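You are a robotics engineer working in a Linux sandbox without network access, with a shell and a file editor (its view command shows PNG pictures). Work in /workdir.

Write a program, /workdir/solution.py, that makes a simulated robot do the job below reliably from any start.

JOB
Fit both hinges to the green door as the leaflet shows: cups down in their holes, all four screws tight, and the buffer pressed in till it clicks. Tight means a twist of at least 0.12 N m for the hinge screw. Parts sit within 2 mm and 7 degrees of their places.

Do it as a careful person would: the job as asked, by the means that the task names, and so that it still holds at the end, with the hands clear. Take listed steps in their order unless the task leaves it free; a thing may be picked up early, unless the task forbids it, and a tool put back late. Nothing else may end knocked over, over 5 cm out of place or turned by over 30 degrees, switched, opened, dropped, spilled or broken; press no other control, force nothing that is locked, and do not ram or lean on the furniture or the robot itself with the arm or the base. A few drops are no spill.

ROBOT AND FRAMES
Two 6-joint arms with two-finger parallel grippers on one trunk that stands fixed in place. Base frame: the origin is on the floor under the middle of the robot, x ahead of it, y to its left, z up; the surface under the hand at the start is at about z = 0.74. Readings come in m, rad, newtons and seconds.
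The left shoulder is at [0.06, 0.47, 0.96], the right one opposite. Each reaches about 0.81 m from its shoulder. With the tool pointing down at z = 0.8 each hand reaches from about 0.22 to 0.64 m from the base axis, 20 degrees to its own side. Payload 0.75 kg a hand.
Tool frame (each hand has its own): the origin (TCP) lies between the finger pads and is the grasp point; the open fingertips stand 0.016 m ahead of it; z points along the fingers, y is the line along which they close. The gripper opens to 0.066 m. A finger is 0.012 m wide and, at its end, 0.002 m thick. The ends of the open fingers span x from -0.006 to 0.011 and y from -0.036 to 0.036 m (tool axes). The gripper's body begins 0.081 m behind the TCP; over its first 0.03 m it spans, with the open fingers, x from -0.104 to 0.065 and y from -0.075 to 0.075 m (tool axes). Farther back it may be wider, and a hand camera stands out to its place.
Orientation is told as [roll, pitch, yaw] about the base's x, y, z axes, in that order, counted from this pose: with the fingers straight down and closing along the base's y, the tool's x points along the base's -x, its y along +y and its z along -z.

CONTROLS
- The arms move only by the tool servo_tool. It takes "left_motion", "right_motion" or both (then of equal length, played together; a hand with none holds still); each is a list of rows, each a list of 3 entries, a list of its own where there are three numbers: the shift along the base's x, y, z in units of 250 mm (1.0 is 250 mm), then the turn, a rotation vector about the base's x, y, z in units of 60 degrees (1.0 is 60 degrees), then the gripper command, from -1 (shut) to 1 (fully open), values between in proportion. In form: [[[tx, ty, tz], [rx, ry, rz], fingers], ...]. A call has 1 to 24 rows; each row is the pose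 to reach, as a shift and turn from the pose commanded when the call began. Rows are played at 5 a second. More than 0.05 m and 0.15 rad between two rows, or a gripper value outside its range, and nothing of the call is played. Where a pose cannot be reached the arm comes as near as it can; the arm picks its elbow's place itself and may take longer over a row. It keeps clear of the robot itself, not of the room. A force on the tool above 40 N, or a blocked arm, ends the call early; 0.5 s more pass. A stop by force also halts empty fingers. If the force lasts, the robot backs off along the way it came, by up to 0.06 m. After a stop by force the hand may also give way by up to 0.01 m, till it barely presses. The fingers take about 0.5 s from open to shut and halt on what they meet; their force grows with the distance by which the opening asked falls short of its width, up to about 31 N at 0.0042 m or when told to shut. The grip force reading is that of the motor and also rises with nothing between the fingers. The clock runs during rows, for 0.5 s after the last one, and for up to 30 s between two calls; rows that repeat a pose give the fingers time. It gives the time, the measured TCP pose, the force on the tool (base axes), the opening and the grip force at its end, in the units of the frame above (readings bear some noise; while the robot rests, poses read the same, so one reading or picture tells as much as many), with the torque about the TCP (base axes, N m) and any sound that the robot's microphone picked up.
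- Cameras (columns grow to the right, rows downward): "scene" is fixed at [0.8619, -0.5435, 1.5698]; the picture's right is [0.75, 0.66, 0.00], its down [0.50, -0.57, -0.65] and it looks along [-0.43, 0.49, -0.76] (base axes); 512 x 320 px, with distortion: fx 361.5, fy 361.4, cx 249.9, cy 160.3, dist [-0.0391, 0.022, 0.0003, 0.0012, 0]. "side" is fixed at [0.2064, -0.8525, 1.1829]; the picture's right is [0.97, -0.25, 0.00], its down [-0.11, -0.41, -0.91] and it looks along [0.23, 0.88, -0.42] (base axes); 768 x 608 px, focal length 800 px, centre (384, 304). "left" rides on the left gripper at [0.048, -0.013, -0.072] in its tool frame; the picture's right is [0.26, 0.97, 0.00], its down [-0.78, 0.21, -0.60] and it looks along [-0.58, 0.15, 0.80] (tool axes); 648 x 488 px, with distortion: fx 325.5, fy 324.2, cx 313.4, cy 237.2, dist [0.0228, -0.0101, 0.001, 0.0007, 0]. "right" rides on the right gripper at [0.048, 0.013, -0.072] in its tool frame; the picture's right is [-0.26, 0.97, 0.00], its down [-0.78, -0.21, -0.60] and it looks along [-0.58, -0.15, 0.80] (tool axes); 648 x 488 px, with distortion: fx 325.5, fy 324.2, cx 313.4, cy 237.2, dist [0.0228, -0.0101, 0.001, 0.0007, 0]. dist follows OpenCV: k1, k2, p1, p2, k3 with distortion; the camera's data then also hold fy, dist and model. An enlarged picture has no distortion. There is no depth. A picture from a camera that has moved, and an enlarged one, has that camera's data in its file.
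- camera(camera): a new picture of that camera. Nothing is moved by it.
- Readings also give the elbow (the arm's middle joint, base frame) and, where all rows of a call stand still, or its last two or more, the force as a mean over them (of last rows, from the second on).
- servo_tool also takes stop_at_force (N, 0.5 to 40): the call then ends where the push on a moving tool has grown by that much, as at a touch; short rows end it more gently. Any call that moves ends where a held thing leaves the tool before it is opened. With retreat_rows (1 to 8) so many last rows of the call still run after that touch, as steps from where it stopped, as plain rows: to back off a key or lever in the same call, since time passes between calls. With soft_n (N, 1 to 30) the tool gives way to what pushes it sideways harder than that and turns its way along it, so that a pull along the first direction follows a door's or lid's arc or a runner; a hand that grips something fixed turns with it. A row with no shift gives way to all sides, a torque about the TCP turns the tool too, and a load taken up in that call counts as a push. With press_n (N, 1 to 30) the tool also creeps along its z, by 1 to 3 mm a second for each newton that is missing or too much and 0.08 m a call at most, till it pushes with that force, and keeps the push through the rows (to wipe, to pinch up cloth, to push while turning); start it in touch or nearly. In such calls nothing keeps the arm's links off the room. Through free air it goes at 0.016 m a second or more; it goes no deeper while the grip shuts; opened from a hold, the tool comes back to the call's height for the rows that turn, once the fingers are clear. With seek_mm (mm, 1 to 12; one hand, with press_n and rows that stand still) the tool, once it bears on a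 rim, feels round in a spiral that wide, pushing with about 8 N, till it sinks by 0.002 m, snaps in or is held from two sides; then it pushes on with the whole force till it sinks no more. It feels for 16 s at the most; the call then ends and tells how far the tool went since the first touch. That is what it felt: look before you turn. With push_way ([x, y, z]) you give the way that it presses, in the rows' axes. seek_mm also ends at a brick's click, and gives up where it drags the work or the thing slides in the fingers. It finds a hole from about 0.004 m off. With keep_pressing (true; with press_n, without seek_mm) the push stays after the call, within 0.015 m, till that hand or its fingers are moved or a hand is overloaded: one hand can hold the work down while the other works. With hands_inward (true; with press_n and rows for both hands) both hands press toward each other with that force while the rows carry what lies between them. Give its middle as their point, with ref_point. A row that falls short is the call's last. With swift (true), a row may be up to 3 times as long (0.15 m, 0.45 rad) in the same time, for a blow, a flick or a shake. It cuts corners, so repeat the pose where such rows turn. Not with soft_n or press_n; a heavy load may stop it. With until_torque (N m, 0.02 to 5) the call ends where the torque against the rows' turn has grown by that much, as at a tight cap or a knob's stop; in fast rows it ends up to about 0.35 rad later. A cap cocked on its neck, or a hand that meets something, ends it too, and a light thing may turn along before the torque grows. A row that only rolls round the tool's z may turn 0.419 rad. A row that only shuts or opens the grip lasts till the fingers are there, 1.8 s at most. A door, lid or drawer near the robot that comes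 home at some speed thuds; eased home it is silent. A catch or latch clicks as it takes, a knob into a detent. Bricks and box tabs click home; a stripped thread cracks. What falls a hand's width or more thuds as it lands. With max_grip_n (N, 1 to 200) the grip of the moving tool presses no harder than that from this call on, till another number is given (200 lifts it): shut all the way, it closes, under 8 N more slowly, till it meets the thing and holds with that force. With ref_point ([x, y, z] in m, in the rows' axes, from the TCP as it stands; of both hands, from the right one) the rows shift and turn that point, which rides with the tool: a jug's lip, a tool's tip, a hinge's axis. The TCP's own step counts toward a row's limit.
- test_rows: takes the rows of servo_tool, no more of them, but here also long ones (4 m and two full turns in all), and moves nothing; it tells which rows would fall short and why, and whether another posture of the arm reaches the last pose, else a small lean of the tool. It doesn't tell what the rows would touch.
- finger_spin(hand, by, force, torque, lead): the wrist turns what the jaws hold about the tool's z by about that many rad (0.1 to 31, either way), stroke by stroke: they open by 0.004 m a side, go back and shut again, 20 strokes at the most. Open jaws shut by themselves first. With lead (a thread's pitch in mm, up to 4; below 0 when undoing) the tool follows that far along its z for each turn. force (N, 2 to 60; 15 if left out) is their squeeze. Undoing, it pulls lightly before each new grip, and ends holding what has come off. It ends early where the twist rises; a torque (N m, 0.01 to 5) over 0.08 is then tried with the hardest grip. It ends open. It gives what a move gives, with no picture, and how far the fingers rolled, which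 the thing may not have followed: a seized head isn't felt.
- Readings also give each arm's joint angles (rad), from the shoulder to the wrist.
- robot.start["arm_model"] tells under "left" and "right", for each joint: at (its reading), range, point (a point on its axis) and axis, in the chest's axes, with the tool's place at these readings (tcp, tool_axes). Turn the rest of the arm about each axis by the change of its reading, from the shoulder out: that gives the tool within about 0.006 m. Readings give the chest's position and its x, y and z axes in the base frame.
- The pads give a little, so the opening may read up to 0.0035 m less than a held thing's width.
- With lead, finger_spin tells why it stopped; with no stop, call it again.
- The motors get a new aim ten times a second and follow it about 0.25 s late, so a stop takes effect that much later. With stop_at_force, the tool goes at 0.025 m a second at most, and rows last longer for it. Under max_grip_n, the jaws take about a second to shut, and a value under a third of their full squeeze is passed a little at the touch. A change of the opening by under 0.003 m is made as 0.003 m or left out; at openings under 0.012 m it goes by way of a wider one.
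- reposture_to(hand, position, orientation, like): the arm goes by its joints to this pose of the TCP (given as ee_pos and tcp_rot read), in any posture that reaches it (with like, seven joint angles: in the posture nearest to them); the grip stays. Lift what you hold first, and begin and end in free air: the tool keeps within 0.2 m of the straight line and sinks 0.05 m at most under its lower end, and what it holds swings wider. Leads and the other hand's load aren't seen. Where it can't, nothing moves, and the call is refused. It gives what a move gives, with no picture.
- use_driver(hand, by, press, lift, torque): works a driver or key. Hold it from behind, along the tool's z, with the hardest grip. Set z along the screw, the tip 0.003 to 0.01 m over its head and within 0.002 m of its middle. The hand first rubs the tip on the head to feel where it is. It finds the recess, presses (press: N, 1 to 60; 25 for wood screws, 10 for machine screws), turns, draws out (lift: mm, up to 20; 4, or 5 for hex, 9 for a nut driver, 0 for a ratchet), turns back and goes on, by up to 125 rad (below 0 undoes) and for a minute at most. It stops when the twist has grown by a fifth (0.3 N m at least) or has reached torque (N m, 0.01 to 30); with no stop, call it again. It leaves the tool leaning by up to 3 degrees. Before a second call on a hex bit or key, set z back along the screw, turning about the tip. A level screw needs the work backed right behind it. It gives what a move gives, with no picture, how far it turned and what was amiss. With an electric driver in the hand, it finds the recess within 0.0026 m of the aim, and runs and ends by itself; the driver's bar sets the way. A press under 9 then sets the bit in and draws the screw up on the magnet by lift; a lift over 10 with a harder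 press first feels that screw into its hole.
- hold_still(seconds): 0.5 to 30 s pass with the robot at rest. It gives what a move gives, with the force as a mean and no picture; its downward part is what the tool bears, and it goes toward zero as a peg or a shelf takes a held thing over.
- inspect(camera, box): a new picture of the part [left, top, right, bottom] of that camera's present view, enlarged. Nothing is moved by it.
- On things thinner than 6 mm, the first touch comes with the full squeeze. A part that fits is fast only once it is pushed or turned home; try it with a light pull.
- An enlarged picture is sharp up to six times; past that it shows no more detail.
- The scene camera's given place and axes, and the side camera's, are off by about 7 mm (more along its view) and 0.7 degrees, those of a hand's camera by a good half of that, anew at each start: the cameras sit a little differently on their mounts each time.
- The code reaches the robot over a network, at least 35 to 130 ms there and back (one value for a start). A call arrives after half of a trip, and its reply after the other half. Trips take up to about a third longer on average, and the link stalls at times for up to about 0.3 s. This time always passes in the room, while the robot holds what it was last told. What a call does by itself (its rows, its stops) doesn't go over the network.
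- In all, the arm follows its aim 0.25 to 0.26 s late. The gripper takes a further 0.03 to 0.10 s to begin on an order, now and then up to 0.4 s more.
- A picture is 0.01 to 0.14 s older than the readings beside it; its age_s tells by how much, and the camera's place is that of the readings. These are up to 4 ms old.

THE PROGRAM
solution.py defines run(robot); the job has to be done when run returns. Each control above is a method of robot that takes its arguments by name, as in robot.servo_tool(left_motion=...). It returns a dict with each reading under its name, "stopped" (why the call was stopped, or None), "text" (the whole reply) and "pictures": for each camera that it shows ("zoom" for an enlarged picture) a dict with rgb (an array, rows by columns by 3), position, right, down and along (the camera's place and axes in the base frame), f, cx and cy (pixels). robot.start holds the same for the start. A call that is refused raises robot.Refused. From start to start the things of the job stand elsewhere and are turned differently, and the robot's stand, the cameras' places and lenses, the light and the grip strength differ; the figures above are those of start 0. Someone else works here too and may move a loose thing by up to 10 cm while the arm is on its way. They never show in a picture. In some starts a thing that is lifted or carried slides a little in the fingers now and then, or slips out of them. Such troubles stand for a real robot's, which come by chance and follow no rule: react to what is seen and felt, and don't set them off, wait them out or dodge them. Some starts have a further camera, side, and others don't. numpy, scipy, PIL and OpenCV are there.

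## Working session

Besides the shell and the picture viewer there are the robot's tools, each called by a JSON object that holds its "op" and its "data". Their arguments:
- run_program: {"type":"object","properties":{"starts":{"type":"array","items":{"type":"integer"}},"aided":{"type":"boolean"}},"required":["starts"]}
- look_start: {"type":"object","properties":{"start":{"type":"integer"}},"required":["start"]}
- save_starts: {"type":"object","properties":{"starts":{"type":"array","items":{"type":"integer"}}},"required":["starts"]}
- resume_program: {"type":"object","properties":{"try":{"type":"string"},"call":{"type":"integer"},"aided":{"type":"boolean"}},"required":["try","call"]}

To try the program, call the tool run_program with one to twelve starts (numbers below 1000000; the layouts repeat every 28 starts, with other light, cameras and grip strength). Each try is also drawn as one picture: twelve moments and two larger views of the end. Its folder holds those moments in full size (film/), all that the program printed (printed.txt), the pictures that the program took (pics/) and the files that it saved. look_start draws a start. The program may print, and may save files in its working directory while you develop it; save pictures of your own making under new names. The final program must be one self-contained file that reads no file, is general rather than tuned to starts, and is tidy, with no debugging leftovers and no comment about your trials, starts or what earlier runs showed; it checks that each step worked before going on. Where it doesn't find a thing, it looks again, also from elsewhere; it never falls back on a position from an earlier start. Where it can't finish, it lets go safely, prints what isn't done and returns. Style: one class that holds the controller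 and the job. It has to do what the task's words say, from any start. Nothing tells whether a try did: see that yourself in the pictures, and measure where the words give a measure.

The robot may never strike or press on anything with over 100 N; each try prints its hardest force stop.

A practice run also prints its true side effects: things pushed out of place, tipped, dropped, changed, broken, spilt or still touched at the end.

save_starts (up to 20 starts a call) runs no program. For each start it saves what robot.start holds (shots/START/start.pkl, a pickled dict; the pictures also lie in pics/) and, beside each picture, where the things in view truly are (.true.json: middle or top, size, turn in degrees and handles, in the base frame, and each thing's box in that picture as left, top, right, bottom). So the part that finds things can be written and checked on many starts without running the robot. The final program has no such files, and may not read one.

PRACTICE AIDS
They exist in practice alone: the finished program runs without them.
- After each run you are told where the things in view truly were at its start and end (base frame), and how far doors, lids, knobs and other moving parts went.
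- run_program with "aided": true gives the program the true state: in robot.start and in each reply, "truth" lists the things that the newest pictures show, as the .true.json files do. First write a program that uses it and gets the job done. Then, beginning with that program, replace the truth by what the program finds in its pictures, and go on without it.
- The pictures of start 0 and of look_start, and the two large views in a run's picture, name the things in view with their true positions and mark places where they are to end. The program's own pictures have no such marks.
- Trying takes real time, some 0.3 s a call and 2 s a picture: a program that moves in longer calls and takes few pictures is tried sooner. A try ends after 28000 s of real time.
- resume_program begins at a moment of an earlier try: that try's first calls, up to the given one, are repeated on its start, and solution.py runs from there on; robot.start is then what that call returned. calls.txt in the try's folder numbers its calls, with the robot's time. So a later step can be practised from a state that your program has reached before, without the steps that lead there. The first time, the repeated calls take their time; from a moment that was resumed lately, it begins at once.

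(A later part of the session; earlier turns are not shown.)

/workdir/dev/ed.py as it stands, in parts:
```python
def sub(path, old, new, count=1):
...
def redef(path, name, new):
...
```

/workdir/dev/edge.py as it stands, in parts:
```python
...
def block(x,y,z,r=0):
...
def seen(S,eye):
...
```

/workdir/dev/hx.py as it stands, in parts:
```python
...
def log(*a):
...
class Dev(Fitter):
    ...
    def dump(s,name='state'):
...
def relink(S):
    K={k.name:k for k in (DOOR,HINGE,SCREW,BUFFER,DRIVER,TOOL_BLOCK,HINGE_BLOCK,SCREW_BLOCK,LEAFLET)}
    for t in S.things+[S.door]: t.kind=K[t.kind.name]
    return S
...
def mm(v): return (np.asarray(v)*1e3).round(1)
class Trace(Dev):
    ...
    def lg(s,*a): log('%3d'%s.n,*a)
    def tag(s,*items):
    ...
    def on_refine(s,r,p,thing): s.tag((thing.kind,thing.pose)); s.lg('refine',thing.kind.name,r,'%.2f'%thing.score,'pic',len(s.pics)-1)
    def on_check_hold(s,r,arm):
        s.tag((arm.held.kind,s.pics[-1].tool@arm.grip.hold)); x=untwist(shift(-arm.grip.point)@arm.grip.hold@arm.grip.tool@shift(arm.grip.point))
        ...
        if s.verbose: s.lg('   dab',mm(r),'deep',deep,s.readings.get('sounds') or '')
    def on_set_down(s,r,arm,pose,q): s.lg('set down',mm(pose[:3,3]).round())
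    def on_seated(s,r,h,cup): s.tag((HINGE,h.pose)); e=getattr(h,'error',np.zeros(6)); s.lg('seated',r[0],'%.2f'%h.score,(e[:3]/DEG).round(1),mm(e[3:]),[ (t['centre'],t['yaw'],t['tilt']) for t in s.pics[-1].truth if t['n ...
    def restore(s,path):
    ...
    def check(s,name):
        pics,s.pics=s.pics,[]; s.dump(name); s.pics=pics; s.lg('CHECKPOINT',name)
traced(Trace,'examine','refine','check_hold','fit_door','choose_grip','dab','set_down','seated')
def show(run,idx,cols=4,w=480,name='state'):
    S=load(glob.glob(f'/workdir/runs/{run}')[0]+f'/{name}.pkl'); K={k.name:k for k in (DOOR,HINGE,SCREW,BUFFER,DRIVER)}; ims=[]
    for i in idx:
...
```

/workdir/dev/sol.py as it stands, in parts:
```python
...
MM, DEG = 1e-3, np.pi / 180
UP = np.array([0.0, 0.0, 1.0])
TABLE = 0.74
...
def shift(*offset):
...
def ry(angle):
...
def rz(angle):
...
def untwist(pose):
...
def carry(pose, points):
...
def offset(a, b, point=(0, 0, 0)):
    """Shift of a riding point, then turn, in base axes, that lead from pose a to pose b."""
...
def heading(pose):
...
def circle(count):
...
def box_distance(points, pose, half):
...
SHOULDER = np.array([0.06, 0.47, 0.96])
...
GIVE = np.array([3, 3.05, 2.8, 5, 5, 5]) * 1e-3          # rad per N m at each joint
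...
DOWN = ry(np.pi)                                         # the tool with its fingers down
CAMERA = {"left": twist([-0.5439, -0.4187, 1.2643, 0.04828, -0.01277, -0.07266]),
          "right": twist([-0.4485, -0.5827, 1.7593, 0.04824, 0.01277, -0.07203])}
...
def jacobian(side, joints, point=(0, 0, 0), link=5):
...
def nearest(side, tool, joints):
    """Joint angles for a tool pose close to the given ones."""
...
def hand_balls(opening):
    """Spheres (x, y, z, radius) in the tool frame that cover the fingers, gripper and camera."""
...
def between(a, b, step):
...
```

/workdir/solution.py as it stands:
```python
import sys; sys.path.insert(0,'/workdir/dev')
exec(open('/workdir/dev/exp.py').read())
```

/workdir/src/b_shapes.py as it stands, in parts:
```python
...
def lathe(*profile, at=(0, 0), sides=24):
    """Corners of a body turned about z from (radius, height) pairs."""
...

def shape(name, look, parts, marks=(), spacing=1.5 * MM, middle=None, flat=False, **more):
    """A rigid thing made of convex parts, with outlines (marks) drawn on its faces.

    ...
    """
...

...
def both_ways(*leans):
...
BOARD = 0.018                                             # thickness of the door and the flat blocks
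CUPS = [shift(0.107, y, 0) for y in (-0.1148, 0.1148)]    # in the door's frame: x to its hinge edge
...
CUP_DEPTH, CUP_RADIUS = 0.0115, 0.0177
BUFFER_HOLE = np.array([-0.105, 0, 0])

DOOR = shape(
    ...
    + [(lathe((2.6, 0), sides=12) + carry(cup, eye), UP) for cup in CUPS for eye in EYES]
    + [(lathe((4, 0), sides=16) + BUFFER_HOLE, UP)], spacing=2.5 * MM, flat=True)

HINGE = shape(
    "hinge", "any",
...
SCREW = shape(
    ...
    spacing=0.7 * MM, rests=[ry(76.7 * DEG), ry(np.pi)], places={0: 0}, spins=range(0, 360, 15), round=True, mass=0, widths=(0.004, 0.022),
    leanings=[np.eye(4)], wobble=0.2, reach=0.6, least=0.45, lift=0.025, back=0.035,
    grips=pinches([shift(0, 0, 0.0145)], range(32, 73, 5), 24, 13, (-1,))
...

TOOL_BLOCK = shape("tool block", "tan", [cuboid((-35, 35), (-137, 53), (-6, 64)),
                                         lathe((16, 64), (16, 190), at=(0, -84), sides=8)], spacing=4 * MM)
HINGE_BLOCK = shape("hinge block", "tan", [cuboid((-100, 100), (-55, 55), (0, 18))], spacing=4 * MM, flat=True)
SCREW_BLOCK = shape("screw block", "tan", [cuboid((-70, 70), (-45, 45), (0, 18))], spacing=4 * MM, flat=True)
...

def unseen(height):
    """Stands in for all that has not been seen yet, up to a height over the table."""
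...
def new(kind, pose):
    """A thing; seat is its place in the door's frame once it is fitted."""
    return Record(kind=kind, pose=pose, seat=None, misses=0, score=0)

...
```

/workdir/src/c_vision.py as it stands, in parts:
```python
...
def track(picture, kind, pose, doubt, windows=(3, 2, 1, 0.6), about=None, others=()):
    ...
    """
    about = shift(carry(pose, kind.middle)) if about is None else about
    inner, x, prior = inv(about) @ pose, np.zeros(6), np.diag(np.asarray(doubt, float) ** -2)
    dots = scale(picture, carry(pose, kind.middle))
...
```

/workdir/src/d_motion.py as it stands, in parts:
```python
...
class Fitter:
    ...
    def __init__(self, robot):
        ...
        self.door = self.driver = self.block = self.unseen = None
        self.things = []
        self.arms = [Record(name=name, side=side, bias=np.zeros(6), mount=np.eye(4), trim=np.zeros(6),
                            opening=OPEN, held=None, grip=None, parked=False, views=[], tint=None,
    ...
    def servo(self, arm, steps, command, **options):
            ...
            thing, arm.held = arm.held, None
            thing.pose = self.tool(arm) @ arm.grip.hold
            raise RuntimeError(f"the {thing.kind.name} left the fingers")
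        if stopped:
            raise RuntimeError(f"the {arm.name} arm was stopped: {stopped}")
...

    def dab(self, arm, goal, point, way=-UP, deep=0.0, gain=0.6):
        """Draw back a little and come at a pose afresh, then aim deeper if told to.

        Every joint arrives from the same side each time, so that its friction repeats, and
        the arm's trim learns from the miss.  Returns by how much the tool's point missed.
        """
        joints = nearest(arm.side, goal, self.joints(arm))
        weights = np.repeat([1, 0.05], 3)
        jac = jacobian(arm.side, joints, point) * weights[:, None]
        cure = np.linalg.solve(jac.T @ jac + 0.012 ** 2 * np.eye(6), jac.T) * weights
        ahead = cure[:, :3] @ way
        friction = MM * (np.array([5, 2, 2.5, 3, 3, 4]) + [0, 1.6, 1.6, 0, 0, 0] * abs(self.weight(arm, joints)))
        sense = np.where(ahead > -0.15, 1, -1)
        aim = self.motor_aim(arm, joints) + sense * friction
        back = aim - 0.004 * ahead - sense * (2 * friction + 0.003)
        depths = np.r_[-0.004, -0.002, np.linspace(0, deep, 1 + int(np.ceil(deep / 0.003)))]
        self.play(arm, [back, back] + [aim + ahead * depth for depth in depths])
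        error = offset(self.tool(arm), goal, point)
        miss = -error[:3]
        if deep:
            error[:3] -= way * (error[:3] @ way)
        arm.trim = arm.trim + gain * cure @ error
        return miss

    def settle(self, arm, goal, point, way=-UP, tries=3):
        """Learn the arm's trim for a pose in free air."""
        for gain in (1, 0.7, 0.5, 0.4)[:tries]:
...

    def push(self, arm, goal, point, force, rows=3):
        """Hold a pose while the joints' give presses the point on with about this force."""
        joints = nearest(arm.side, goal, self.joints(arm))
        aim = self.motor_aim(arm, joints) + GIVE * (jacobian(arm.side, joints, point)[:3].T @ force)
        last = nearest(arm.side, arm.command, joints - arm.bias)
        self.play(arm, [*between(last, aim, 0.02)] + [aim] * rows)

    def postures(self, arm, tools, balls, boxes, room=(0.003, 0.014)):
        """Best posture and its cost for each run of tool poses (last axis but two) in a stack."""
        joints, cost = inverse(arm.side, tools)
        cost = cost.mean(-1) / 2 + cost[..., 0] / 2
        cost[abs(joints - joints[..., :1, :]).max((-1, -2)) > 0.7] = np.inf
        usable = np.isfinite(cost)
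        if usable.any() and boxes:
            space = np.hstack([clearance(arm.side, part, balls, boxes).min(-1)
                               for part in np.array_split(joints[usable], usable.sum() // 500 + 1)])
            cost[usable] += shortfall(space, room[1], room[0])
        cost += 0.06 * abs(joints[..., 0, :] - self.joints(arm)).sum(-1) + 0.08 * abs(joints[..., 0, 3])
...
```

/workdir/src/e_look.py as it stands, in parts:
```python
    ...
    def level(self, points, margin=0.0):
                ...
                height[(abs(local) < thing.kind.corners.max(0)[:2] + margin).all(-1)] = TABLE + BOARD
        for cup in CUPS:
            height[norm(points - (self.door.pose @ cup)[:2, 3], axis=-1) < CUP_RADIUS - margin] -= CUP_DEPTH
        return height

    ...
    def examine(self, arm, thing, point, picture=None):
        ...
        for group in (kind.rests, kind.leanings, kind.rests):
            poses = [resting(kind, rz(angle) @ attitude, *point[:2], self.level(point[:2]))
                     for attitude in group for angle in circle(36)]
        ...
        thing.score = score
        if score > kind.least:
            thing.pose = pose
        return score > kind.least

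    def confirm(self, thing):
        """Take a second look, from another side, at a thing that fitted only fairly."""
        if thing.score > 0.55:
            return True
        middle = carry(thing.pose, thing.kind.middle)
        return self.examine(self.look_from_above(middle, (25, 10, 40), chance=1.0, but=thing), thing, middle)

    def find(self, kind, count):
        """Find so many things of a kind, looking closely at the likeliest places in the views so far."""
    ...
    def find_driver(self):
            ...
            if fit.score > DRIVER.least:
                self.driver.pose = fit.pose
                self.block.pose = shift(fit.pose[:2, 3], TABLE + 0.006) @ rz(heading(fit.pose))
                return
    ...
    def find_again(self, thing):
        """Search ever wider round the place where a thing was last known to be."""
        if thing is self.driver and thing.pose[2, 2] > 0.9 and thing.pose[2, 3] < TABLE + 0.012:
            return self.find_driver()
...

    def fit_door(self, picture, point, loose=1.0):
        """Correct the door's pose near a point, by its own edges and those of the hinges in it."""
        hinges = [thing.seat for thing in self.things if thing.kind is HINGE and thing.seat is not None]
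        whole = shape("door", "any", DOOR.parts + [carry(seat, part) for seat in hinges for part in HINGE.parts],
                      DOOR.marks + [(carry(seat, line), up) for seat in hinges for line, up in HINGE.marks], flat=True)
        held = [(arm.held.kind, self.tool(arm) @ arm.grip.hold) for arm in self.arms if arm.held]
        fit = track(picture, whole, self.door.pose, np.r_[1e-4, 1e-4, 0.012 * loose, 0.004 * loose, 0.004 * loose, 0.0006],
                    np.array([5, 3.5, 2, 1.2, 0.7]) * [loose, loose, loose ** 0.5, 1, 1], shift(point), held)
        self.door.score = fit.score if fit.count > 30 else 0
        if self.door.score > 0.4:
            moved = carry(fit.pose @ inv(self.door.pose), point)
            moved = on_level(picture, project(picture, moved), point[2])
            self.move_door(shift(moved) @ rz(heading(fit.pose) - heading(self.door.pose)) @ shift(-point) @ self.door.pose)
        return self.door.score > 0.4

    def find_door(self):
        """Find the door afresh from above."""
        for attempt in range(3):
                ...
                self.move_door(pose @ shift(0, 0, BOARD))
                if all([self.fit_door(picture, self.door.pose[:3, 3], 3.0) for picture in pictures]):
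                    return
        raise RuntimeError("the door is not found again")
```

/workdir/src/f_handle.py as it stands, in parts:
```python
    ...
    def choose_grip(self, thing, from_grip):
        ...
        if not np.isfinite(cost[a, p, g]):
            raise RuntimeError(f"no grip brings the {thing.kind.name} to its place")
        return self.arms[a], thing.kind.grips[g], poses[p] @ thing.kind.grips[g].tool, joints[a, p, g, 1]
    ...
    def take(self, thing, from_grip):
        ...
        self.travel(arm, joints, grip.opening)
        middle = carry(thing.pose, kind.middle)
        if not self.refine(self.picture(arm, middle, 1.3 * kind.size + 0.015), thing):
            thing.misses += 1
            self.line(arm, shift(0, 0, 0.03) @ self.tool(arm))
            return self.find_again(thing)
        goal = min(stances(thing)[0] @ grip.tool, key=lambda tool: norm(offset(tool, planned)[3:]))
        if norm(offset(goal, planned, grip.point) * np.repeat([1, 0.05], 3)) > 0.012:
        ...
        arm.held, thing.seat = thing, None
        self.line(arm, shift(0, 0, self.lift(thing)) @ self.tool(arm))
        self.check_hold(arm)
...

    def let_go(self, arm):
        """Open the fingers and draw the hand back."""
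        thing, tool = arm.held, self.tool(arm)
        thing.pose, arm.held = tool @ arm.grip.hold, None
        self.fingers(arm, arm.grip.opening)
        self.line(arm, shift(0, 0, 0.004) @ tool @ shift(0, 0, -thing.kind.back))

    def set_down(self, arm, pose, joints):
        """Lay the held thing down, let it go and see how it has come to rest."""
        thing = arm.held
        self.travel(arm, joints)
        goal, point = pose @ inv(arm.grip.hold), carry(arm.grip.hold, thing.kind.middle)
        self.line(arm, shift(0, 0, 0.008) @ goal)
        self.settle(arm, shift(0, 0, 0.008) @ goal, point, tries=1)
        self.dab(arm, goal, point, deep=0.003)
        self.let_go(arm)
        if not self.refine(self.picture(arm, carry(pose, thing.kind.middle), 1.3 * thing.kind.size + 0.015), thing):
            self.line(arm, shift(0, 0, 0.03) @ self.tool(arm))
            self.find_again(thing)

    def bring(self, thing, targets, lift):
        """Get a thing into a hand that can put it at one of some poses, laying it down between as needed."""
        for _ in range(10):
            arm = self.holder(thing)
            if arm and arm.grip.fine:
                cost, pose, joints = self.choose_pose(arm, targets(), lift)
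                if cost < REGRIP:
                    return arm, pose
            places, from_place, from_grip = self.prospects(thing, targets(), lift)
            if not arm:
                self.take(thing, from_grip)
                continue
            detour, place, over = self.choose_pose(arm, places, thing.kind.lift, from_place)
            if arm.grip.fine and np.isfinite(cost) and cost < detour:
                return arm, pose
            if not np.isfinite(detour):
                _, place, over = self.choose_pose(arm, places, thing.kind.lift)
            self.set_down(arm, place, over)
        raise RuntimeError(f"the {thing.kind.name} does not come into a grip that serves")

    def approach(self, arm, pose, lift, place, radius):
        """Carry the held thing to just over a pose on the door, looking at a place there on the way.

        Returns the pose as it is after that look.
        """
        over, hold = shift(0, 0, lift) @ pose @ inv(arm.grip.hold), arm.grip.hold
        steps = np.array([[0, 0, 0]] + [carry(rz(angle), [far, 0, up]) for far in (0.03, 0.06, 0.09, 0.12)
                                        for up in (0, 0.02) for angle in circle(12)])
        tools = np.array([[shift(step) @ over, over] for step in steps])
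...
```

View /workdir/tmp/a.png

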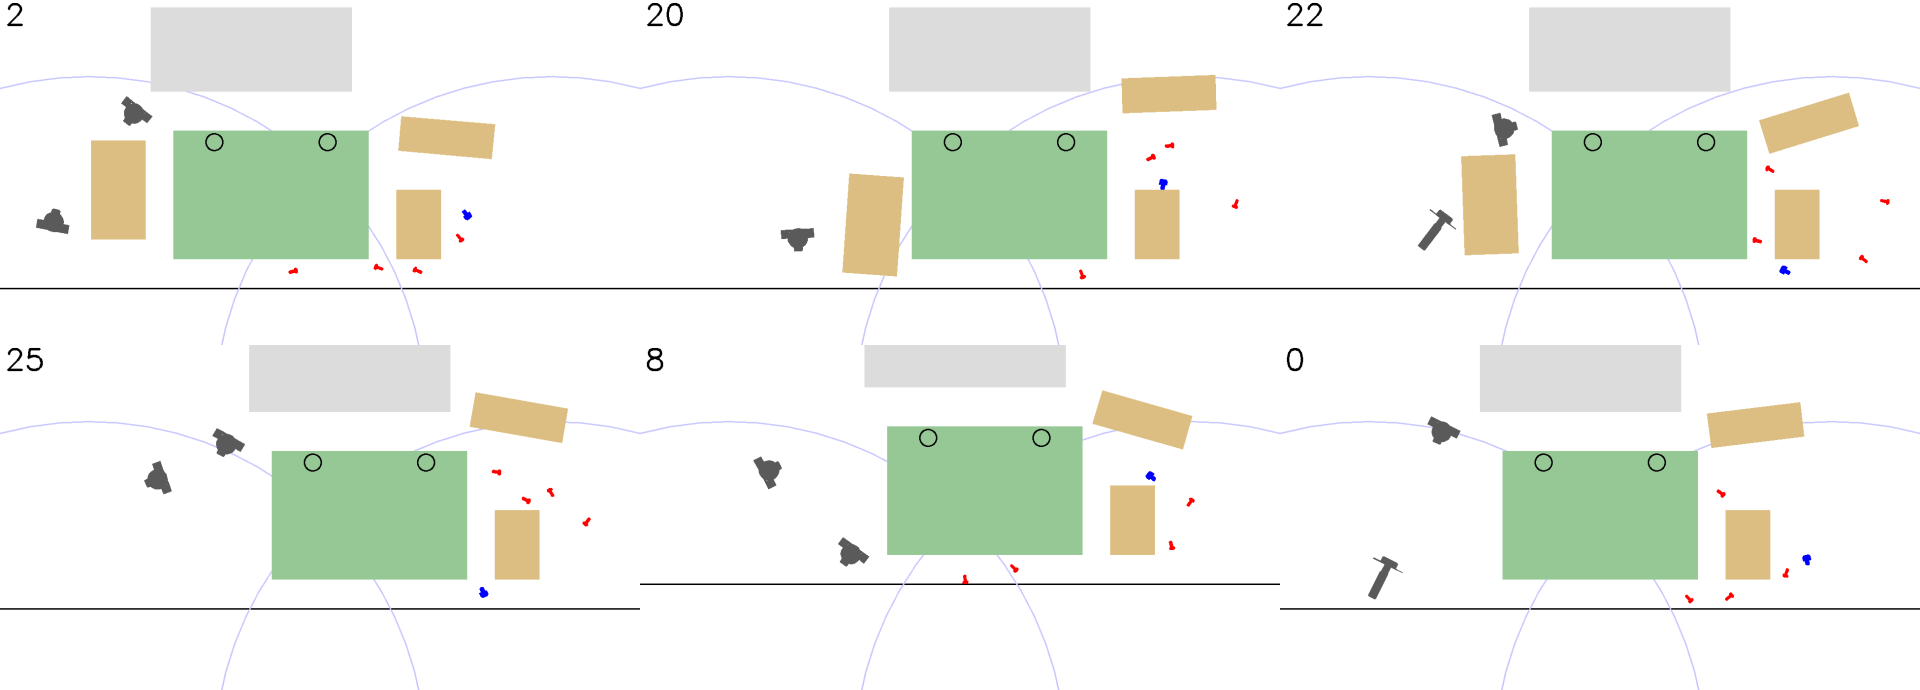

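```bash
cd /workdir/dev; python - <<'E'
from ed import *
# ---- shapes
sub('b_shapes.py','''def shape(name, look, parts, marks=(), spacing=1.5 * MM, middle=None, flat=False, **more):''',
'''def touches(opening):
    """Tool poses that rest the lowest edge of the fingertips on the origin."""
    ends = np.array([[x, side * (opening / 2 + 0.001), 0.016] for x in (-0.0015, 0.009) for side in (1, -1)])
    result = []
    for lean in both_ways(8, 16, 24, 32, 40) + [0]:
        for azimuth in circle(16):
            tool = rz(azimuth) @ ry(lean * DEG) @ DOWN
            heights = carry(tool, ends)[:, 2]
            point = ends[heights < heights.min() + 0.001].mean(0)
            result.append(Record(tool=tool @ shift(-point), point=point, cost=abs(lean) / 60))
    return result


def shape(name, look, parts, marks=(), spacing=1.5 * MM, middle=None, flat=False, **more):''')
sub('b_shapes.py','spacing=2.5 * MM, flat=True)','spacing=2.5 * MM, flat=True, wells=[cup[:3, 3] for cup in CUPS])')
sub('b_shapes.py','(0, 18))], spacing=4 * MM, flat=True)','(0, 18))], spacing=4 * MM, flat=True, wells=[(-0.05, 0, 0), (0.05, 0, 0)])')
sub('b_shapes.py','(0, 18))], spacing=4 * MM, flat=True)','(0, 18))], spacing=4 * MM, flat=True, wells=[])')
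sub('b_shapes.py','''sides=8)], spacing=4 * MM)''','''sides=8)],
                   [(lathe((5, 64)), UP)], spacing=2 * MM)''')
sub('b_shapes.py','''TOOL_BLOCK = ''','''BIT = shape("bit", "any", [lathe((0.8, 0), (3.1, 6), (3.1, 45), sides=16)], spacing=0.8 * MM, flat=True)
TOOL_BLOCK = ''')
sub('b_shapes.py','''BUFFER_HOLE = np.array([-0.105, 0, 0])''','''PILOTS = [cup @ shift(eye) for cup in CUPS for eye in EYES]
BUFFER_HOLE = shift(-0.105, 0, 0)
RECESS = np.array([0, 0, 0.015])                          # where the bit's tip bears in a screw
TIGHT, HOME = -0.0115, -0.0095                            # depth of the tips of a tight screw and the pressed buffer
BUFFER_TOP = np.array([0, 0, 0.02])
REACH = 0.685                                             # of a cup from the nearer shoulder, seen from above''')
sub('b_shapes.py','sides=16) + BUFFER_HOLE, UP)','sides=16) + BUFFER_HOLE[:3, 3], UP)')
sub('b_shapes.py','seat=None, misses=0, score=0)','seat=None, fast=False, lost=False, misses=0, score=0)')
sub('b_shapes.py','''def unseen(''','''def overreach(door):
    """By how much a cup lies beyond the easy reach of the nearer arm."""
    cups = (door @ CUPS)[:, :2, 3]
    return norm(abs(cups) - SHOULDER[:2], axis=1).max() - REACH


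def unseen(''')
# ---- level
sub('e_look.py','''        for cup in CUPS:
            height[norm(points - (self.door.pose @ cup)[:2, 3], axis=-1) < CUP_RADIUS - margin] -= CUP_DEPTH
''','''                for well in thing.kind.wells:
                    height[norm(local - well[:2], axis=-1) < CUP_RADIUS - margin] -= CUP_DEPTH
''')
sub('e_look.py','*point[:2], self.level(point[:2]))','*point[:2], self.level(point[:2], -kind.size / 9))')
redef('e_look.py','fit_door','''
    def fit_door(self, picture, point, loose=1.0):
        """Correct the door's pose near a point, by its own edges and those of the hinges in it."""
        hinges = [thing.seat for thing in self.things if thing.kind is HINGE and thing.seat is not None]
        whole = shape("door", "any", DOOR.parts + [carry(seat, part) for seat in hinges for part in HINGE.parts],
                      DOOR.marks + [(carry(seat, line), up) for seat in hinges for line, up in HINGE.marks],
                      0.001, flat=True)
        others = [(arm.held.kind, self.tool(arm) @ arm.grip.hold) for arm in self.arms if arm.held]
        others += [(thing.kind, thing.pose) for thing in self.things if thing.kind is SCREW and thing.seat is not None]
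        start = shift(0, 0, TABLE + BOARD - self.door.pose[2, 3]) @ self.door.pose
        fit = track(picture, whole, start, np.r_[1e-4, 1e-4, 0.012 * loose, 0.004 * loose, 0.004 * loose, 0.0008],
                    np.array([5, 3.5, 2, 1.2, 0.7]) * [loose, loose, loose ** 0.5, 1, 1], shift(point), others)
        self.door.score = fit.score if fit.count > 50 else 0
        if self.door.score > 0.4:
            self.move_door(shift(fit.pose[:3, 3]) @ rz(heading(fit.pose)))
        return self.door.score > 0.4
''')
sub('c_vision.py','''    about = shift(carry(pose, kind.middle)) if about is None else about
''','''    about = shift(carry(pose, kind.middle)) if about is None else about
''')
# ---- motion
redef('d_motion.py','dab','''
    def dab(self, arm, goal, point, way=-UP, deep=0.0, gain=0.6):
        """Draw back a little and come at a pose afresh, then aim deeper if told to.

        Every joint arrives from the same side each time, so that its friction repeats, and
        the arm's trim learns from the miss.  Returns by how much the tool's point missed.
        """
        joints = nearest(arm.side, goal, self.joints(arm))
        weights = np.repeat([1, 0.05], 3)
        jac = jacobian(arm.side, joints, point) * weights[:, None]
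        cure = np.linalg.solve(jac.T @ jac + 0.012 ** 2 * np.eye(6), jac.T) * weights
        ahead = cure[:, :3] @ way
        friction = MM * (np.array([5, 2, 2.5, 3, 3, 4]) + [0, 1.6, 1.6, 0, 0, 0] * abs(self.weight(arm, joints)))
        sense = np.where(ahead > -0.15, 1, -1)
        aim = self.motor_aim(arm, joints) + sense * friction
        clear = aim - (0.006 if deep else 0.004) * ahead - 2 * sense * friction * (abs(ahead) > 0.15)
        back = aim - (0.006 if deep else 0.004) * ahead - sense * (2 * friction + 0.003)
        depths = np.r_[-0.004, -0.002, np.linspace(0, deep, 1 + int(np.ceil(deep / 0.003)))]
        self.play(arm, [clear] * 2 * (deep > 0) + [back, back] + [aim + ahead * depth for depth in depths])
        error = offset(self.tool(arm), goal, point)
        miss = -error[:3]
        if deep:
            error[:3] -= way * (error[:3] @ way)
        arm.trim = arm.trim + gain * cure @ error
        return miss
''')
redef('d_motion.py','push','''
    def push(self, arm, goal, point, force, rows=3):
        """Hold a pose while the joints' give presses the point down with about this force."""
        joints = nearest(arm.side, goal, self.joints(arm))
        aim = self.motor_aim(arm, joints) - GIVE * jacobian(arm.side, joints, point)[2] * force
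        last = nearest(arm.side, arm.command, joints - arm.bias)
        self.play(arm, [*between(last, aim, 0.015)] + [aim] * rows)

    def bear_down(self, arm, goal, point, force, rows=3):
        """Push straight down in line with a pose, from the height that the point has; returns how far it sank."""
        before = carry(self.tool(arm), point)[2]
        self.push(arm, shift(0, 0, before - carry(goal, point)[2]) @ goal, point, force, rows)
        return before - carry(self.tool(arm), point)[2]

    def rise(self, arm, height):
        self.line(arm, shift(0, 0, height) @ self.tool(arm))
''')
sub('d_motion.py','''            thing.pose = self.tool(arm) @ arm.grip.hold
''','''            pose = self.tool(arm) @ arm.grip.hold
            thing.pose, thing.lost = shift(0, 0, -self.gap(thing.kind, pose)) @ pose, True
''')
# ---- handling
redef('f_handle.py','check_hold','''
    def check_hold(self, arm, picture=None):
        """See how the held thing sits in the fingers; returns whether that could be seen."""
        kind = arm.held.kind
        picture = picture or self.picture(arm, carry(self.tool(arm) @ arm.grip.hold, kind.middle), 1.3 * kind.size + 0.015)
        if kind.round:
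            picture = Record(**{**vars(picture), "blinds": [], "cache": {}})
        pose, about = picture.tool @ arm.grip.hold, picture.tool @ shift(arm.grip.point)
        doubt = [0.15, 0.25, 0.15, 0.002, 0.0007, 0.002] if kind.round else [0.02, 0.05, 0.02, 0.002, 0.0005, 0.002]
        windows = np.array([4, 3, 2, 1.3, 0.8, 0.6]) * kind.reach
        fit = track(picture, kind, pose, doubt, windows, about)
        if fit.score < kind.least + 0.05:
            down = about[:3, 1] * about[2, 1] - UP
            slid = [shift(down * far) @ about @ ry(pivot * DEG) @ inv(about) @ pose
                    for far in np.linspace(-0.1, 0.4, 14) * kind.size for pivot in (0, -15, 15, -30, 30)]
            fit = max(fit, *(track(picture, kind, guess, doubt, windows, about) for guess in slid), key=lambda fit: fit.score)
        arm.held.score = fit.score
        if fit.score > kind.least:
            arm.grip.hold = inv(picture.tool) @ fit.pose
        return fit.score > kind.least
''')
redef('f_handle.py','let_go','''
    def let_go(self, arm):
        """Ease the arm, open the fingers and draw the hand back."""
        thing = arm.held
        self.push(arm, self.tool(arm), arm.grip.point, 0, rows=1)
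        tool = self.tool(arm)
        thing.pose, arm.held = tool @ arm.grip.hold, None
        self.fingers(arm, arm.grip.opening)
        self.line(arm, shift(0, 0, 0.004) @ tool @ shift(0, 0, -thing.kind.back))

    def look_at(self, arm, thing):
        """See where a thing is that should be before the open hand; returns whether it was there."""
        if self.refine(self.picture(arm, carry(thing.pose, thing.kind.middle), 1.3 * thing.kind.size + 0.015), thing):
            return True
        thing.seat = None
        self.rise(arm, 0.03)
        self.find_again(thing)
        return False
''')
redef('f_handle.py','set_down','''
    def set_down(self, arm, places, extra=0.0):
        """Lay the held thing down at the best of some places, let it go and see how it has come to rest."""
        thing = arm.held
        for _ in range(3):
            cost, pose, joints = self.choose_pose(arm, places, thing.kind.lift, extra)
            if not np.isfinite(cost):
                raise RuntimeError(f"there is no room to lay the {thing.kind.name} down")
            if self.carry_to(arm, joints):
                break
        goal, point = pose @ inv(arm.grip.hold), carry(arm.grip.hold, thing.kind.middle)
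        self.line(arm, shift(0, 0, 0.008) @ goal)
        self.settle(arm, shift(0, 0, 0.008) @ goal, point, tries=1)
        self.dab(arm, goal, point, deep=0.003)
        self.let_go(arm)
        self.look_at(arm, thing)

    def set_aside(self, arm):
        """Lay the held thing down on the door wherever that is easy."""
        self.set_down(arm, *self.free_places(arm.held))

    def carry_to(self, arm, joints):
        """Carry the held thing to a posture; returns whether it still sits in the fingers much as it did."""
        before = arm.grip.hold
        self.travel(arm, joints)
        self.check_hold(arm)
        change = offset(before, arm.grip.hold)
        return norm(change[:3]) < 0.006 and norm(change[3:]) < 8 * DEG
''')
redef('f_handle.py','bring','''
    def bring(self, thing, targets, lift):
        """Carry a thing to just over one of some poses, laying it down and taking it anew as needed."""
        for _ in range(12):
            arm = self.holder(thing)
            if not arm:
                self.prepare(thing)
                self.take(thing, self.prospects(thing, targets(), lift)[2])
                continue
            cost, pose, joints = self.choose_pose(arm, targets(), lift, 0 if arm.grip.fine else np.inf)
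            if cost > REGRIP:
                places, from_place, _ = self.prospects(thing, targets(), lift)
                detour = self.choose_pose(arm, places, thing.kind.lift, from_place)[0]
                if detour <= cost:
                    self.set_down(arm, places, from_place if np.isfinite(detour) else 0)
                    continue
            if self.carry_to(arm, joints):
                return arm, pose
        raise RuntimeError(f"the {thing.kind.name} does not come into a grip that serves")

    def prepare(self, thing):
        """Empty the hands, and find a thing that has gone astray."""
        for arm in self.arms:
            if arm.held:
                self.set_aside(arm)
        if thing.lost:
            self.find_again(thing)
''')
sub('f_handle.py','''        middle = carry(thing.pose, kind.middle)
        if not self.refine(self.picture(arm, middle, 1.3 * kind.size + 0.015), thing):
            thing.misses += 1
            self.line(arm, shift(0, 0, 0.03) @ self.tool(arm))
            return self.find_again(thing)
''','''        if not self.look_at(arm, thing):
            thing.misses += 1
            return
''')
sub('f_handle.py','''            raise RuntimeError(f"no grip brings''','''            thing.lost, thing.misses = True, thing.misses + 1
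            raise RuntimeError(f"no grip brings''')
sub('f_handle.py','self.line(arm, shift(0, 0, self.lift(thing)) @ self.tool(arm))','self.rise(arm, self.lift(thing))')
redef('f_handle.py','approach','''
    def sight_door(self, arm, place, radius):
        """With a thing in hand, look at a place on the door, stepping aside if the hand hides it."""
        here = self.tool(arm)
        steps = np.array([[0, 0, 0]] + [carry(rz(angle), [far, 0, up]) for far in (0.03, 0.06, 0.09, 0.12)
                                        for up in (0, 0.02) for angle in circle(12)])
        tools = np.array([[shift(step) @ here, here] for step in steps])
        joints, cost = self.postures(arm, tools, self.balls(arm), self.obstacles())
        solids = finger_solids(np.eye(4), arm.grip.width) + [planes @ inv(arm.grip.hold) for planes in arm.held.kind.planes]
        camera, ring = arm.mount @ CAMERA[arm.name], place + lathe((radius / MM, 0), sides=8)
        for i, tool in enumerate(tools[:, 0]):
            points = carry(inv(tool), ring)
            x, y, z = carry(inv(camera), points).T
            cost[i] += 10 * norm(steps[i]) + 4 * np.mean(hidden(points, camera[:3, 3], solids) | (abs(x) > 0.85 * z) | (abs(y) > 0.65 * z))
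        if cost.argmin():
            self.travel(arm, joints[cost.argmin(), 0])
        if not self.fit_door(self.picture(arm, place, 0.05 + 3 * radius), place):
            self.door.lost = True
            raise RuntimeError("the door is not where it was")
''')
sub('e_look.py','''        if thing is self.driver and thing.pose[2, 2] > 0.9''','''        thing.lost = True
        if thing is self.driver and thing.pose[2, 2] > 0.9''')
sub('e_look.py','''        if score > kind.least:
            thing.pose = pose
        return score > kind.least''','''        if score > kind.least:
            thing.pose = pose
        return score > kind.least''')
sub('e_look.py','''        if thing.score > 0.55:
            return True
        middle = carry(thing.pose, thing.kind.middle)
        return self.examine(self.look_from_above(middle, (25, 10, 40), chance=1.0, but=thing), thing, middle)''',
'''        middle = carry(thing.pose, thing.kind.middle)
        thing.lost = thing.score < 0.55 and not self.examine(
            self.look_from_above(middle, (25, 10, 40), chance=1.0, but=thing), thing, middle)
        return not thing.lost''')
sub('e_look.py','''                self.driver.pose = fit.pose
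''','''                self.driver.pose, self.driver.lost = fit.pose, False
''')
sub('e_look.py','''for picture in pictures]):
                    return''','''for picture in pictures]):
                    self.door.lost = False
                    return''')
E
cat > ../src/g_job.py <<'E'
    # ---- the door

    def touch(self, places, opening, extra=0.0):
        """Bring empty fingertips close over the best of some places; returns the arm, the pose and the tool's point."""
        ways = touches(opening)
        tools = np.array([[[shift(place + up * UP) @ way.tool for up in (0.002, 0.03)] for way in ways] for place in places])
        boxes = self.obstacles(self.door, *(thing for thing in self.things if thing.kind is BUFFER and thing.seat is not None))
        joints, cost = map(np.array, zip(*(self.postures(arm, tools, hand_balls(opening), boxes) for arm in self.arms)))
        cost += np.reshape(extra, (-1, 1)) + [way.cost for way in ways]
        a, p, w = np.unravel_index(cost.argmin(), cost.shape)
        if not np.isfinite(cost[a, p, w]):
            raise RuntimeError("no fingertip reaches the place to be pressed")
        self.travel(self.arms[a], joints[a, p, w, 1], opening)
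        return self.arms[a], shift(places[p]) @ ways[w].tool, ways[w].point

    def in_the_way(self, way):
        """The things on the table that the door would meet if it were shifted so."""
        pose, half = DOOR.boxes[0]
        return [thing for thing in self.things if not self.on_door(carry(thing.pose, thing.kind.middle)) and any(
            box_distance(carry(thing.pose, thing.kind.points[::5]), shift(way * part) @ self.door.pose @ pose, half).min() < 0.008
            for part in (0.5, 1))]

    def slide_door(self, way):
        """Shift the door by pressing on it ahead of its middle and drawing it along."""
        self.prepare(self.door)
        for thing in self.in_the_way(way):
            if thing.kind in (HINGE, SCREW, BUFFER):
                self.clear_away(thing)
        target = self.door.pose[:3, 3] + way * min(1, 0.04 / norm(way))
        way, start = target - self.door.pose[:3, 3], self.door.pose[:3, 3].copy()
        spots = [(ahead, aside) for ahead in (0.03, 0.05, 0.07) for aside in (-0.04, -0.02, 0, 0.02, 0.04)]
        places = [start + (way * ahead + np.cross(UP, way) * aside) / norm(way) for ahead, aside in spots]
        arm, goal, point = self.touch(places, 0.04, [40 * abs(aside) - 5 * ahead for ahead, aside in spots])
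        self.line(arm, shift(0, 0, 0.003) @ goal)
        self.push(arm, goal, point, 30)
        self.door.lost = True
        self.push(arm, shift(way * (1 + 0.006 / norm(way))) @ goal, point, 30)
        self.push(arm, self.tool(arm), point, 0)
        self.rise(arm, 0.04)
        self.move_door(shift(way) @ self.door.pose)
        self.find_door()
        self.drawn += self.door.pose[:3, 3] - start
        if norm(self.door.pose[:3, 3] - start) < 0.3 * norm(way):
            raise RuntimeError("the door does not slide")

    def clear_away(self, thing):
        """Take a small part off the table and lay it on the door."""
        for _ in range(6):
            self.prepare(thing)
            self.take(thing, self.prospects(thing, [self.door.pose], thing.kind.lift)[2] * 0)
            if self.holder(thing):
                return self.set_aside(self.holder(thing))
        raise RuntimeError(f"a {thing.kind.name} stays in the door's way")

    def draw_door_near(self):
        """Shift the door, as little as will do, until both cups are within easy reach."""
        ways = [np.array([x, y, 0]) for x in np.arange(-0.055, 0.001, 0.005) for y in np.arange(-0.1, 0.101, 0.005)]
        cost = [8 * max(overreach(shift(way) @ self.door.pose), 0) + norm(way) for way in ways]
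        ways = sorted(zip(cost, ways), key=lambda pair: pair[0])[:60]
        self.slide_door(min(ways, key=lambda pair: pair[0] + sum(
            0.004 if thing.kind in (SCREW, BUFFER) else 0.04 for thing in self.in_the_way(pair[1])))[1])

    # ---- hinges

    def seated(self, hinge, cup):
        """Look at a hinge from above; returns whether its cup is down in the hole, and how far it is turned."""
        place = carry(self.door.pose, cup[:3, 3])
        arm = self.look_from_above(place + 0.01 * UP, (20, 10, 30, 40, 50), but=hinge)
        picture = self.picture(arm, place + 0.015 * UP, 0.13)
        self.door.lost = not self.fit_door(picture, place)
        fit = self.follow_edges(picture, hinge, self.door.pose @ cup, [0.03, 0.03, 0.06, 0.002, 0.002, 0.003], (4, 3, 2, 1, 0.6))
        error = untwist(inv(self.door.pose @ cup) @ fit.pose)
        hinge.score, hinge.error = fit.score, error
        hinge.lost = fit.score < HINGE.least or norm(error[:2]) > 0.04 or norm(error[3:]) > 0.003
        if not hinge.lost:
            hinge.pose = self.door.pose @ cup @ rz(error[2])
        return not (hinge.lost or self.door.lost), error[2]

    def fit_hinge(self, cup):
        """Put a hinge's cup down into its hole, the arm toward the door's edge."""
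        hinge = self.next_part(HINGE, cup)
        arm, pose = self.bring(hinge, lambda: [self.door.pose @ cup], HINGE.lift)
        self.sight_door(arm, pose[:3, 3], CUP_RADIUS)
        goal, point = self.door.pose @ cup @ inv(arm.grip.hold), carry(arm.grip.hold, [0, 0, -CUP_DEPTH])
        self.line(arm, shift(0, 0, HINGE.lift) @ goal)
        self.settle(arm, shift(0, 0, CUP_DEPTH + 0.005) @ goal, point)
        for aside in search(0.0025, 0.005):
            miss = self.dab(arm, shift(aside + CUP_DEPTH * UP) @ goal, point, deep=0.007)
            if miss[2] < -0.004:
                self.push(arm, shift((aside + miss) * [1, 1, 0]) @ goal, point, 8)
                break
        else:
            self.rise(arm, HINGE.lift)
            self.set_aside(arm)
            raise RuntimeError("the cup does not find its hole")
        self.let_go(arm)
        down, turned = self.seated(hinge, cup)
        if not down or abs(turned) > 1.6 * DEG:
            raise RuntimeError("the hinge does not sit right")
        hinge.seat = inv(self.door.pose) @ hinge.pose

    # ---- screws and buffer

    def tip_over(self, arm, hole):
        """Where the held thing's tip is from a hole, by one picture of both."""
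        place = carry(self.door.pose, hole[:3, 3])
        picture = self.picture(arm, place + 0.008 * UP, 0.07)
        if not (self.check_hold(arm, picture) and self.fit_door(picture, place)):
            return None
        return (picture.tool @ arm.grip.hold - self.door.pose @ hole)[:3, 3]

    def stand(self, kind, hole):
        """Stand a screw or the buffer upright in the mouth of its hole."""
        thing = self.next_part(kind, hole)
        arm, pose = self.bring(thing, lambda: rolled(self.door.pose @ hole), kind.lift)
        seat = inv(self.door.pose) @ pose
        self.sight_door(arm, pose[:3, 3], 0.012)

        def goal(aside):
            return shift(aside) @ self.door.pose @ seat @ inv(arm.grip.hold), arm.grip.hold[:3, 3]

        self.line(arm, goal(kind.lift * UP)[0])
        self.settle(arm, *goal(0.007 * UP))
        self.tip_over(arm, hole)
        for aside in search(0.0012, 0.0024):
            miss = self.dab(arm, *goal(aside), deep=0.004)
            tip = self.tip_over(arm, hole)
            tip = aside + miss if tip is None else tip
            if tip[2] < kind.mouth and norm(tip[:2]) < 0.002:
                break
        else:
            self.rise(arm, kind.lift)
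            self.set_aside(arm)
            raise RuntimeError(f"the {kind.name} does not find its hole")
        self.let_go(arm)
        thing.seat = hole
        if not self.stands(arm, thing):
            raise RuntimeError(f"the {kind.name} does not stay in its hole")

    def stands(self, arm, thing):
        """See whether a screw or the buffer is upright in its hole, and take note of its pose."""
        kind, place = thing.kind, (self.door.pose @ thing.seat)[:3, 3]
        picture = self.picture(arm, place + 0.006 * UP, 0.07)
        self.fit_door(picture, place)
        upright = self.door.pose @ thing.seat
        fit = self.follow_edges(picture, thing, upright, [0.1, 0.1, 0.001, 0.0007, 0.0007, 0.002], (2.5, 1.5, 1, 0.6), upright)
        thing.score, thing.error = fit.score, untwist(inv(upright) @ fit.pose)
        if fit.score > kind.least and fit.pose[2, 2] > 0.96 and norm((fit.pose - upright)[:2, 3]) < 0.0025:
            thing.pose = fit.pose
        else:
            thing.seat, thing.lost = None, True
        return not thing.lost

    def aim_bit(self, arm, screw):
        """See the driver's bit and the screw's head in one picture."""
        picture = self.picture(arm, carry(screw.pose, RECESS), 0.06)
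        driver = picture.tool @ arm.grip.hold
        fit = track(picture, BIT, driver, [0.004, 0.01, 0.004, 0.0005, 0.0003, 0.0005], (3, 2, 1, 0.6),
                    picture.tool @ shift(arm.grip.point), [(DRIVER, driver @ shift(0, 0, 0.001))][:0])
        self.driver.score = fit.score
        if fit.score > 0.4:
            arm.grip.hold = inv(picture.tool) @ fit.pose
        fit = track(picture, SCREW, screw.pose, [0.04, 0.04, 0.001, 0.003, 0.003, 0.0003], (5, 3, 2, 1, 0.6),
                    shift(carry(screw.pose, RECESS)), [(DRIVER, picture.tool @ arm.grip.hold)])
        screw.score = fit.score
        if fit.score < SCREW.least:
            return False
        screw.pose = fit.pose
        return True

    def drive(self, hole):
        """Run a standing screw in with the electric driver until it is tight."""
        screw = self.part_in(hole)
        arm, pose = self.bring(self.driver, lambda: rolled(shift(carry(screw.pose, RECESS) - 0.006 * UP)), DRIVER.lift + 0.006)

        def goal(height):
            return shift(carry(screw.pose, RECESS) + height * UP) @ rz(heading(pose)) @ inv(arm.grip.hold), arm.grip.hold[:3, 3]

        for height in (0.018, 0.009):
            self.settle(arm, *goal(height), tries=2)
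            if not self.aim_bit(arm, screw):
                screw.lost = self.door.lost = True
                raise RuntimeError("the screw is not seen under the bit")
        for _ in range(4):
            miss = self.dab(arm, *goal(0), deep=0.003)
            if miss[2] < 0.0013 and norm(miss[:2]) < 0.002:
                break
        bottom, still = (self.door.pose @ hole)[2, 3] + TIGHT + RECESS[2], 0
        for force in np.minimum(np.arange(14, 70, 4), 30):
            still = (still + 1) * (self.bear_down(arm, *goal(0), force) < 0.0004)
            if force == 30 and still >= 2:
                break
        left = carry(self.tool(arm), arm.grip.hold[:3, 3])[2] - bottom
        self.bear_down(arm, *goal(0), 0)
        self.rise(arm, DRIVER.lift)
        screw.left = left
        screw.pose = self.door.pose @ hole @ shift(0, 0, TIGHT + max(left, 0))
        screw.fast = still >= 2 and left < 0.0015
        if not screw.fast:
            raise RuntimeError("the screw has not gone down")

    def press_buffer(self):
        """Press the standing buffer home with the shut fingertips."""
        buffer = self.part_in(BUFFER_HOLE)
        top = carry(buffer.pose, BUFFER_TOP)
        arm, goal, point = self.touch([top], 0)
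        self.settle(arm, shift(0, 0, 0.006) @ goal, point)
        self.dab(arm, goal, point, deep=0.002)
        for force in range(12, 53, 5):
            self.bear_down(arm, goal, point, force)
            left = carry(self.tool(arm), point)[2] - self.door.pose[2, 3] - HOME - BUFFER_TOP[2]
            if left < 0.001:
                break
        self.bear_down(arm, goal, point, 0)
        self.rise(arm, 0.03)
        buffer.fast = left < 0.001

    # ---- the driver's block

    def stow_driver(self):
        """Put the driver back into its block."""
        arm, pose = self.bring(self.driver, lambda: rolled(self.block.pose, both_ways(0, 6, 12, 18)), DRAW)
        mouth, seat = carry(self.block.pose, [0, 0, 0.064]), inv(self.block.pose) @ pose
        picture = self.picture(arm, mouth, 0.12)
        fit = track(picture, TOOL_BLOCK, self.block.pose, [1e-4, 1e-4, 0.03, 0.004, 0.004, 0.0006], (8, 5, 3, 1.5, 0.8),
                    shift(mouth), [(DRIVER, picture.tool @ arm.grip.hold)])
        self.block.score = fit.score
        if fit.count > 15:
            self.block.pose = fit.pose
        goal, point = self.block.pose @ seat @ inv(arm.grip.hold), arm.grip.hold[:3, 3]
        self.settle(arm, shift(0, 0, 0.071) @ goal, point, tries=2)
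        for aside in search(0.003, 0.006):
            miss = self.dab(arm, shift(aside + 0.064 * UP) @ goal, point, deep=0.008)
            if miss[2] < -0.005:
                break
        else:
            self.rise(arm, 0.02)
            raise RuntimeError("the bit does not find the hole in the block")
        self.line(arm, shift(aside + 0.004 * UP) @ goal, 0.008)
        self.push(arm, shift(aside) @ goal, point, 4)
        self.let_go(arm)

    # ---- the whole job

    def next_part(self, kind, seat):
        """The loose part of a kind that is to go to a seat: the one in hand, or else the nearest easy one."""
        place = (self.door.pose @ seat)[:3, 3]
        return min((thing for thing in self.things if thing.kind is kind and thing.seat is None),
                   key=lambda thing: norm(thing.pose[:3, 3] - place) + 0.1 * thing.misses - 9 * bool(self.holder(thing)))

    def part_in(self, seat):
        return next((thing for thing in self.things if thing.seat is not None and norm((thing.seat - seat)[:2, 3]) < 0.005), None)
E
python - <<'E'
import sys; sys.path.insert(0,'/workdir/dev')
from ed import *
sub('b_shapes.py','''def overreach(''','''def search(*radii):
    """Sideways offsets at which to feel for a hole: its middle a few times, then rings round it."""
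    return [0 * UP] * 4 + [carry(rz(angle), [far, 0, 0]) for i, far in enumerate(radii) for angle in circle(6 + 4 * i)]


def overreach(''')
sub('b_shapes.py','leanings=[np.eye(4)], wobble=0.2,','leanings=[np.eye(4)], mouth=0.0006, wobble=0.2,')
sub('b_shapes.py','leanings=[np.eye(4)], wobble=0.2,','leanings=[np.eye(4)], mouth=-0.001, wobble=0.2,')
sub('d_motion.py','        self.things = []\n','        self.things, self.drawn = [], np.zeros(3)\n')
sub('/workdir/dev/hx.py',"def on_check_hold(s,r,arm):","def on_check_hold(s,r,arm,*a):")
sub('/workdir/dev/hx.py',"def on_set_down(s,r,arm,pose,q): s.lg('set down',mm(pose[:3,3]).round())",'''def on_set_down(s,r,arm,*a): s.lg('set down')
    def tr(s,name,near):
        c=[t for t in s.pics[-1].truth if t['name']==name]
        return min(((t['centre'],t['tilt']) for t in c),key=lambda t:norm(np.array(t[0])-near),default=None)
    def on_tip_over(s,r,arm,hole): s.lg('tip',None if r is None else mm(r),s.tr('hinge screw' if arm.held.kind is SCREW else 'door buffer',s.tool(arm)[:3,3]))
    def on_stands(s,r,arm,t): s.tag((t.kind,t.pose)); s.lg('stands',r,'%.2f'%t.score,(t.error[:2]/DEG).round(1),mm(t.error[3:]),s.tr('hinge screw' if t.kind is SCREW else 'door buffer',t.pose[:3,3]),'pic',len(s.pics)-1)
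    def on_aim_bit(s,r,arm,t):
        T=s.pics[-1].tool@arm.grip.hold; s.tag((BIT,T),(SCREW,t.pose)); s.lg('aim',r,'bit %.2f screw %.2f'%(s.driver.score,t.score),mm(T[:3,3]-carry(t.pose,RECESS)),'pic',len(s.pics)-1)
    def on_bear_down(s,r,arm,goal,point,force,*a):
        if s.verbose: s.lg('   bear',force,'sank %.1f'%(r*1e3),mm(offset(goal,s.tool(arm),point)[:3]),'F',s.readings[arm.name+'_wrist_force'],[l for l in s.readings['text'].split('\\n') if 'sound' in l.lower() or 'heard' in l.lower()])''')
sub('/workdir/dev/hx.py',"'set_down','seated')","'set_down','seated','tip_over','stands','aim_bit','bear_down')")
sub('/workdir/dev/hx.py',"for k in (DOOR,HINGE,SCREW,BUFFER,DRIVER)}","for k in (DOOR,HINGE,SCREW,BUFFER,DRIVER,BIT,TOOL_BLOCK)}")
sub('/workdir/dev/hx.py',"    for t in S.things+[S.door]: t.kind=K[t.kind.name]","    for t in S.things+[S.door]: t.kind=K[t.kind.name]; t.lost=getattr(t,'lost',False); t.fast=getattr(t,'fast',False)")
E
cd /workdir; ./build.sh; cat > dev/exp.py <<'E'
from hx import *
def run(robot):
    F=Trace(robot)
    def tries(f,*a):
        for k in range(3):
            try: return f(*a)
            except RuntimeError as e: F.lg('FAIL',e)
    try:
        F.restore('/workdir/runs/035_start9/c1.pkl')
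        for t in F.things:
            if t.kind is HINGE and t.seat is None: t.lost=True
        tries(F.fit_hinge,CUPS[0]); F.check('c2')
        tries(F.stand,SCREW,PILOTS[0]); F.check('c3')
    except Exception: log(traceback.format_exc()[-1200:])
    log(F.n,'calls',time.time()-F.t0,F.readings['t']); F.dump()
E
cd dev; python -c "import hx"
```

```text
(no output)
```

{"op": "resume_program", "data": {"try": "035_start9", "call": 122, "aided": true}}

```text
start 9: the program ran to its end; ended at 308 s after 9 calls; force stops 0; side effects: none; picture: runs/036_start9/film.png
truly, at the start (base frame, m): concealed hinge middle [0.367, 0.286, 0.783], turned 100.0 degrees; concealed hinge middle [0.511, 0.436, 0.783], turned 157.0 degrees; hinge screw middle [0.469, -0.432, 0.744], turned 95.0 degrees; hinge screw middle [0.402, -0.437, 0.744], turned -177.0 degrees; hinge screw middle [0.335, -0.115, 0.744], turned 168.0 degrees; hinge screw middle [0.513, -0.386, 0.744], turned -54.0 degrees; door buffer middle [0.421, -0.222, 0.748], turned 171.0 degrees; screw block middle [0.445, -0.3, 0.749], turned -90.0 degrees; electric cross screwdriver middle [0.675, -0.316, 0.899], turned -84.0 degrees; way bar (green end pushed in: it drives in; red: o middle [0.67, -0.316, 0.848], slid to 0.005 (shut -0.005, open 0.005); wall unit door middle [0.505, 0.0, 0.749], turned -90.0 degrees; cross screwdriver middle [0.684, -0.399, 0.841], turned -84.0 degrees; electric cross screwdriver shaft middle [0.676, -0.316, 0.795], turned to -0.0 degrees (shut 0.0, open 360.0); tool block middle [0.68, -0.358, 0.775], turned -84.0 degrees
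truly, at the end (base frame, m): concealed hinge middle [0.412, 0.117, 0.781], turned 11.0 degrees; concealed hinge middle [0.614, 0.115, 0.789], turned -90.0 degrees; hinge screw middle [0.469, -0.432, 0.744], turned 95.0 degrees; hinge screw middle [0.402, -0.437, 0.744], turned -177.0 degrees; hinge screw middle [0.335, -0.115, 0.744], turned 168.0 degrees; hinge screw middle [0.513, -0.386, 0.744], turned -54.0 degrees; door buffer middle [0.421, -0.222, 0.748], turned 171.0 degrees; wall unit door middle [0.504, 0.0, 0.749], turned -90.0 degrees; hinge block middle [0.515, 0.31, 0.749], turned -90.0 degrees; screw block middle [0.445, -0.3, 0.749], turned -90.0 degrees; leaflet middle [0.845, 0.07, 0.873], turned -88.0 degrees
truly, parts that move: way bar (green end pushed in: it drives in; red: o slides from -5 (shut) to 5 (open) mm: 5 at the start, 5 to 5 on the way, 5 at the end; electric cross screwdriver shaft turns from 0 (shut) to 360 (open) degrees: -0 at the start, -0 to -0 on the way, -0 at the end
```

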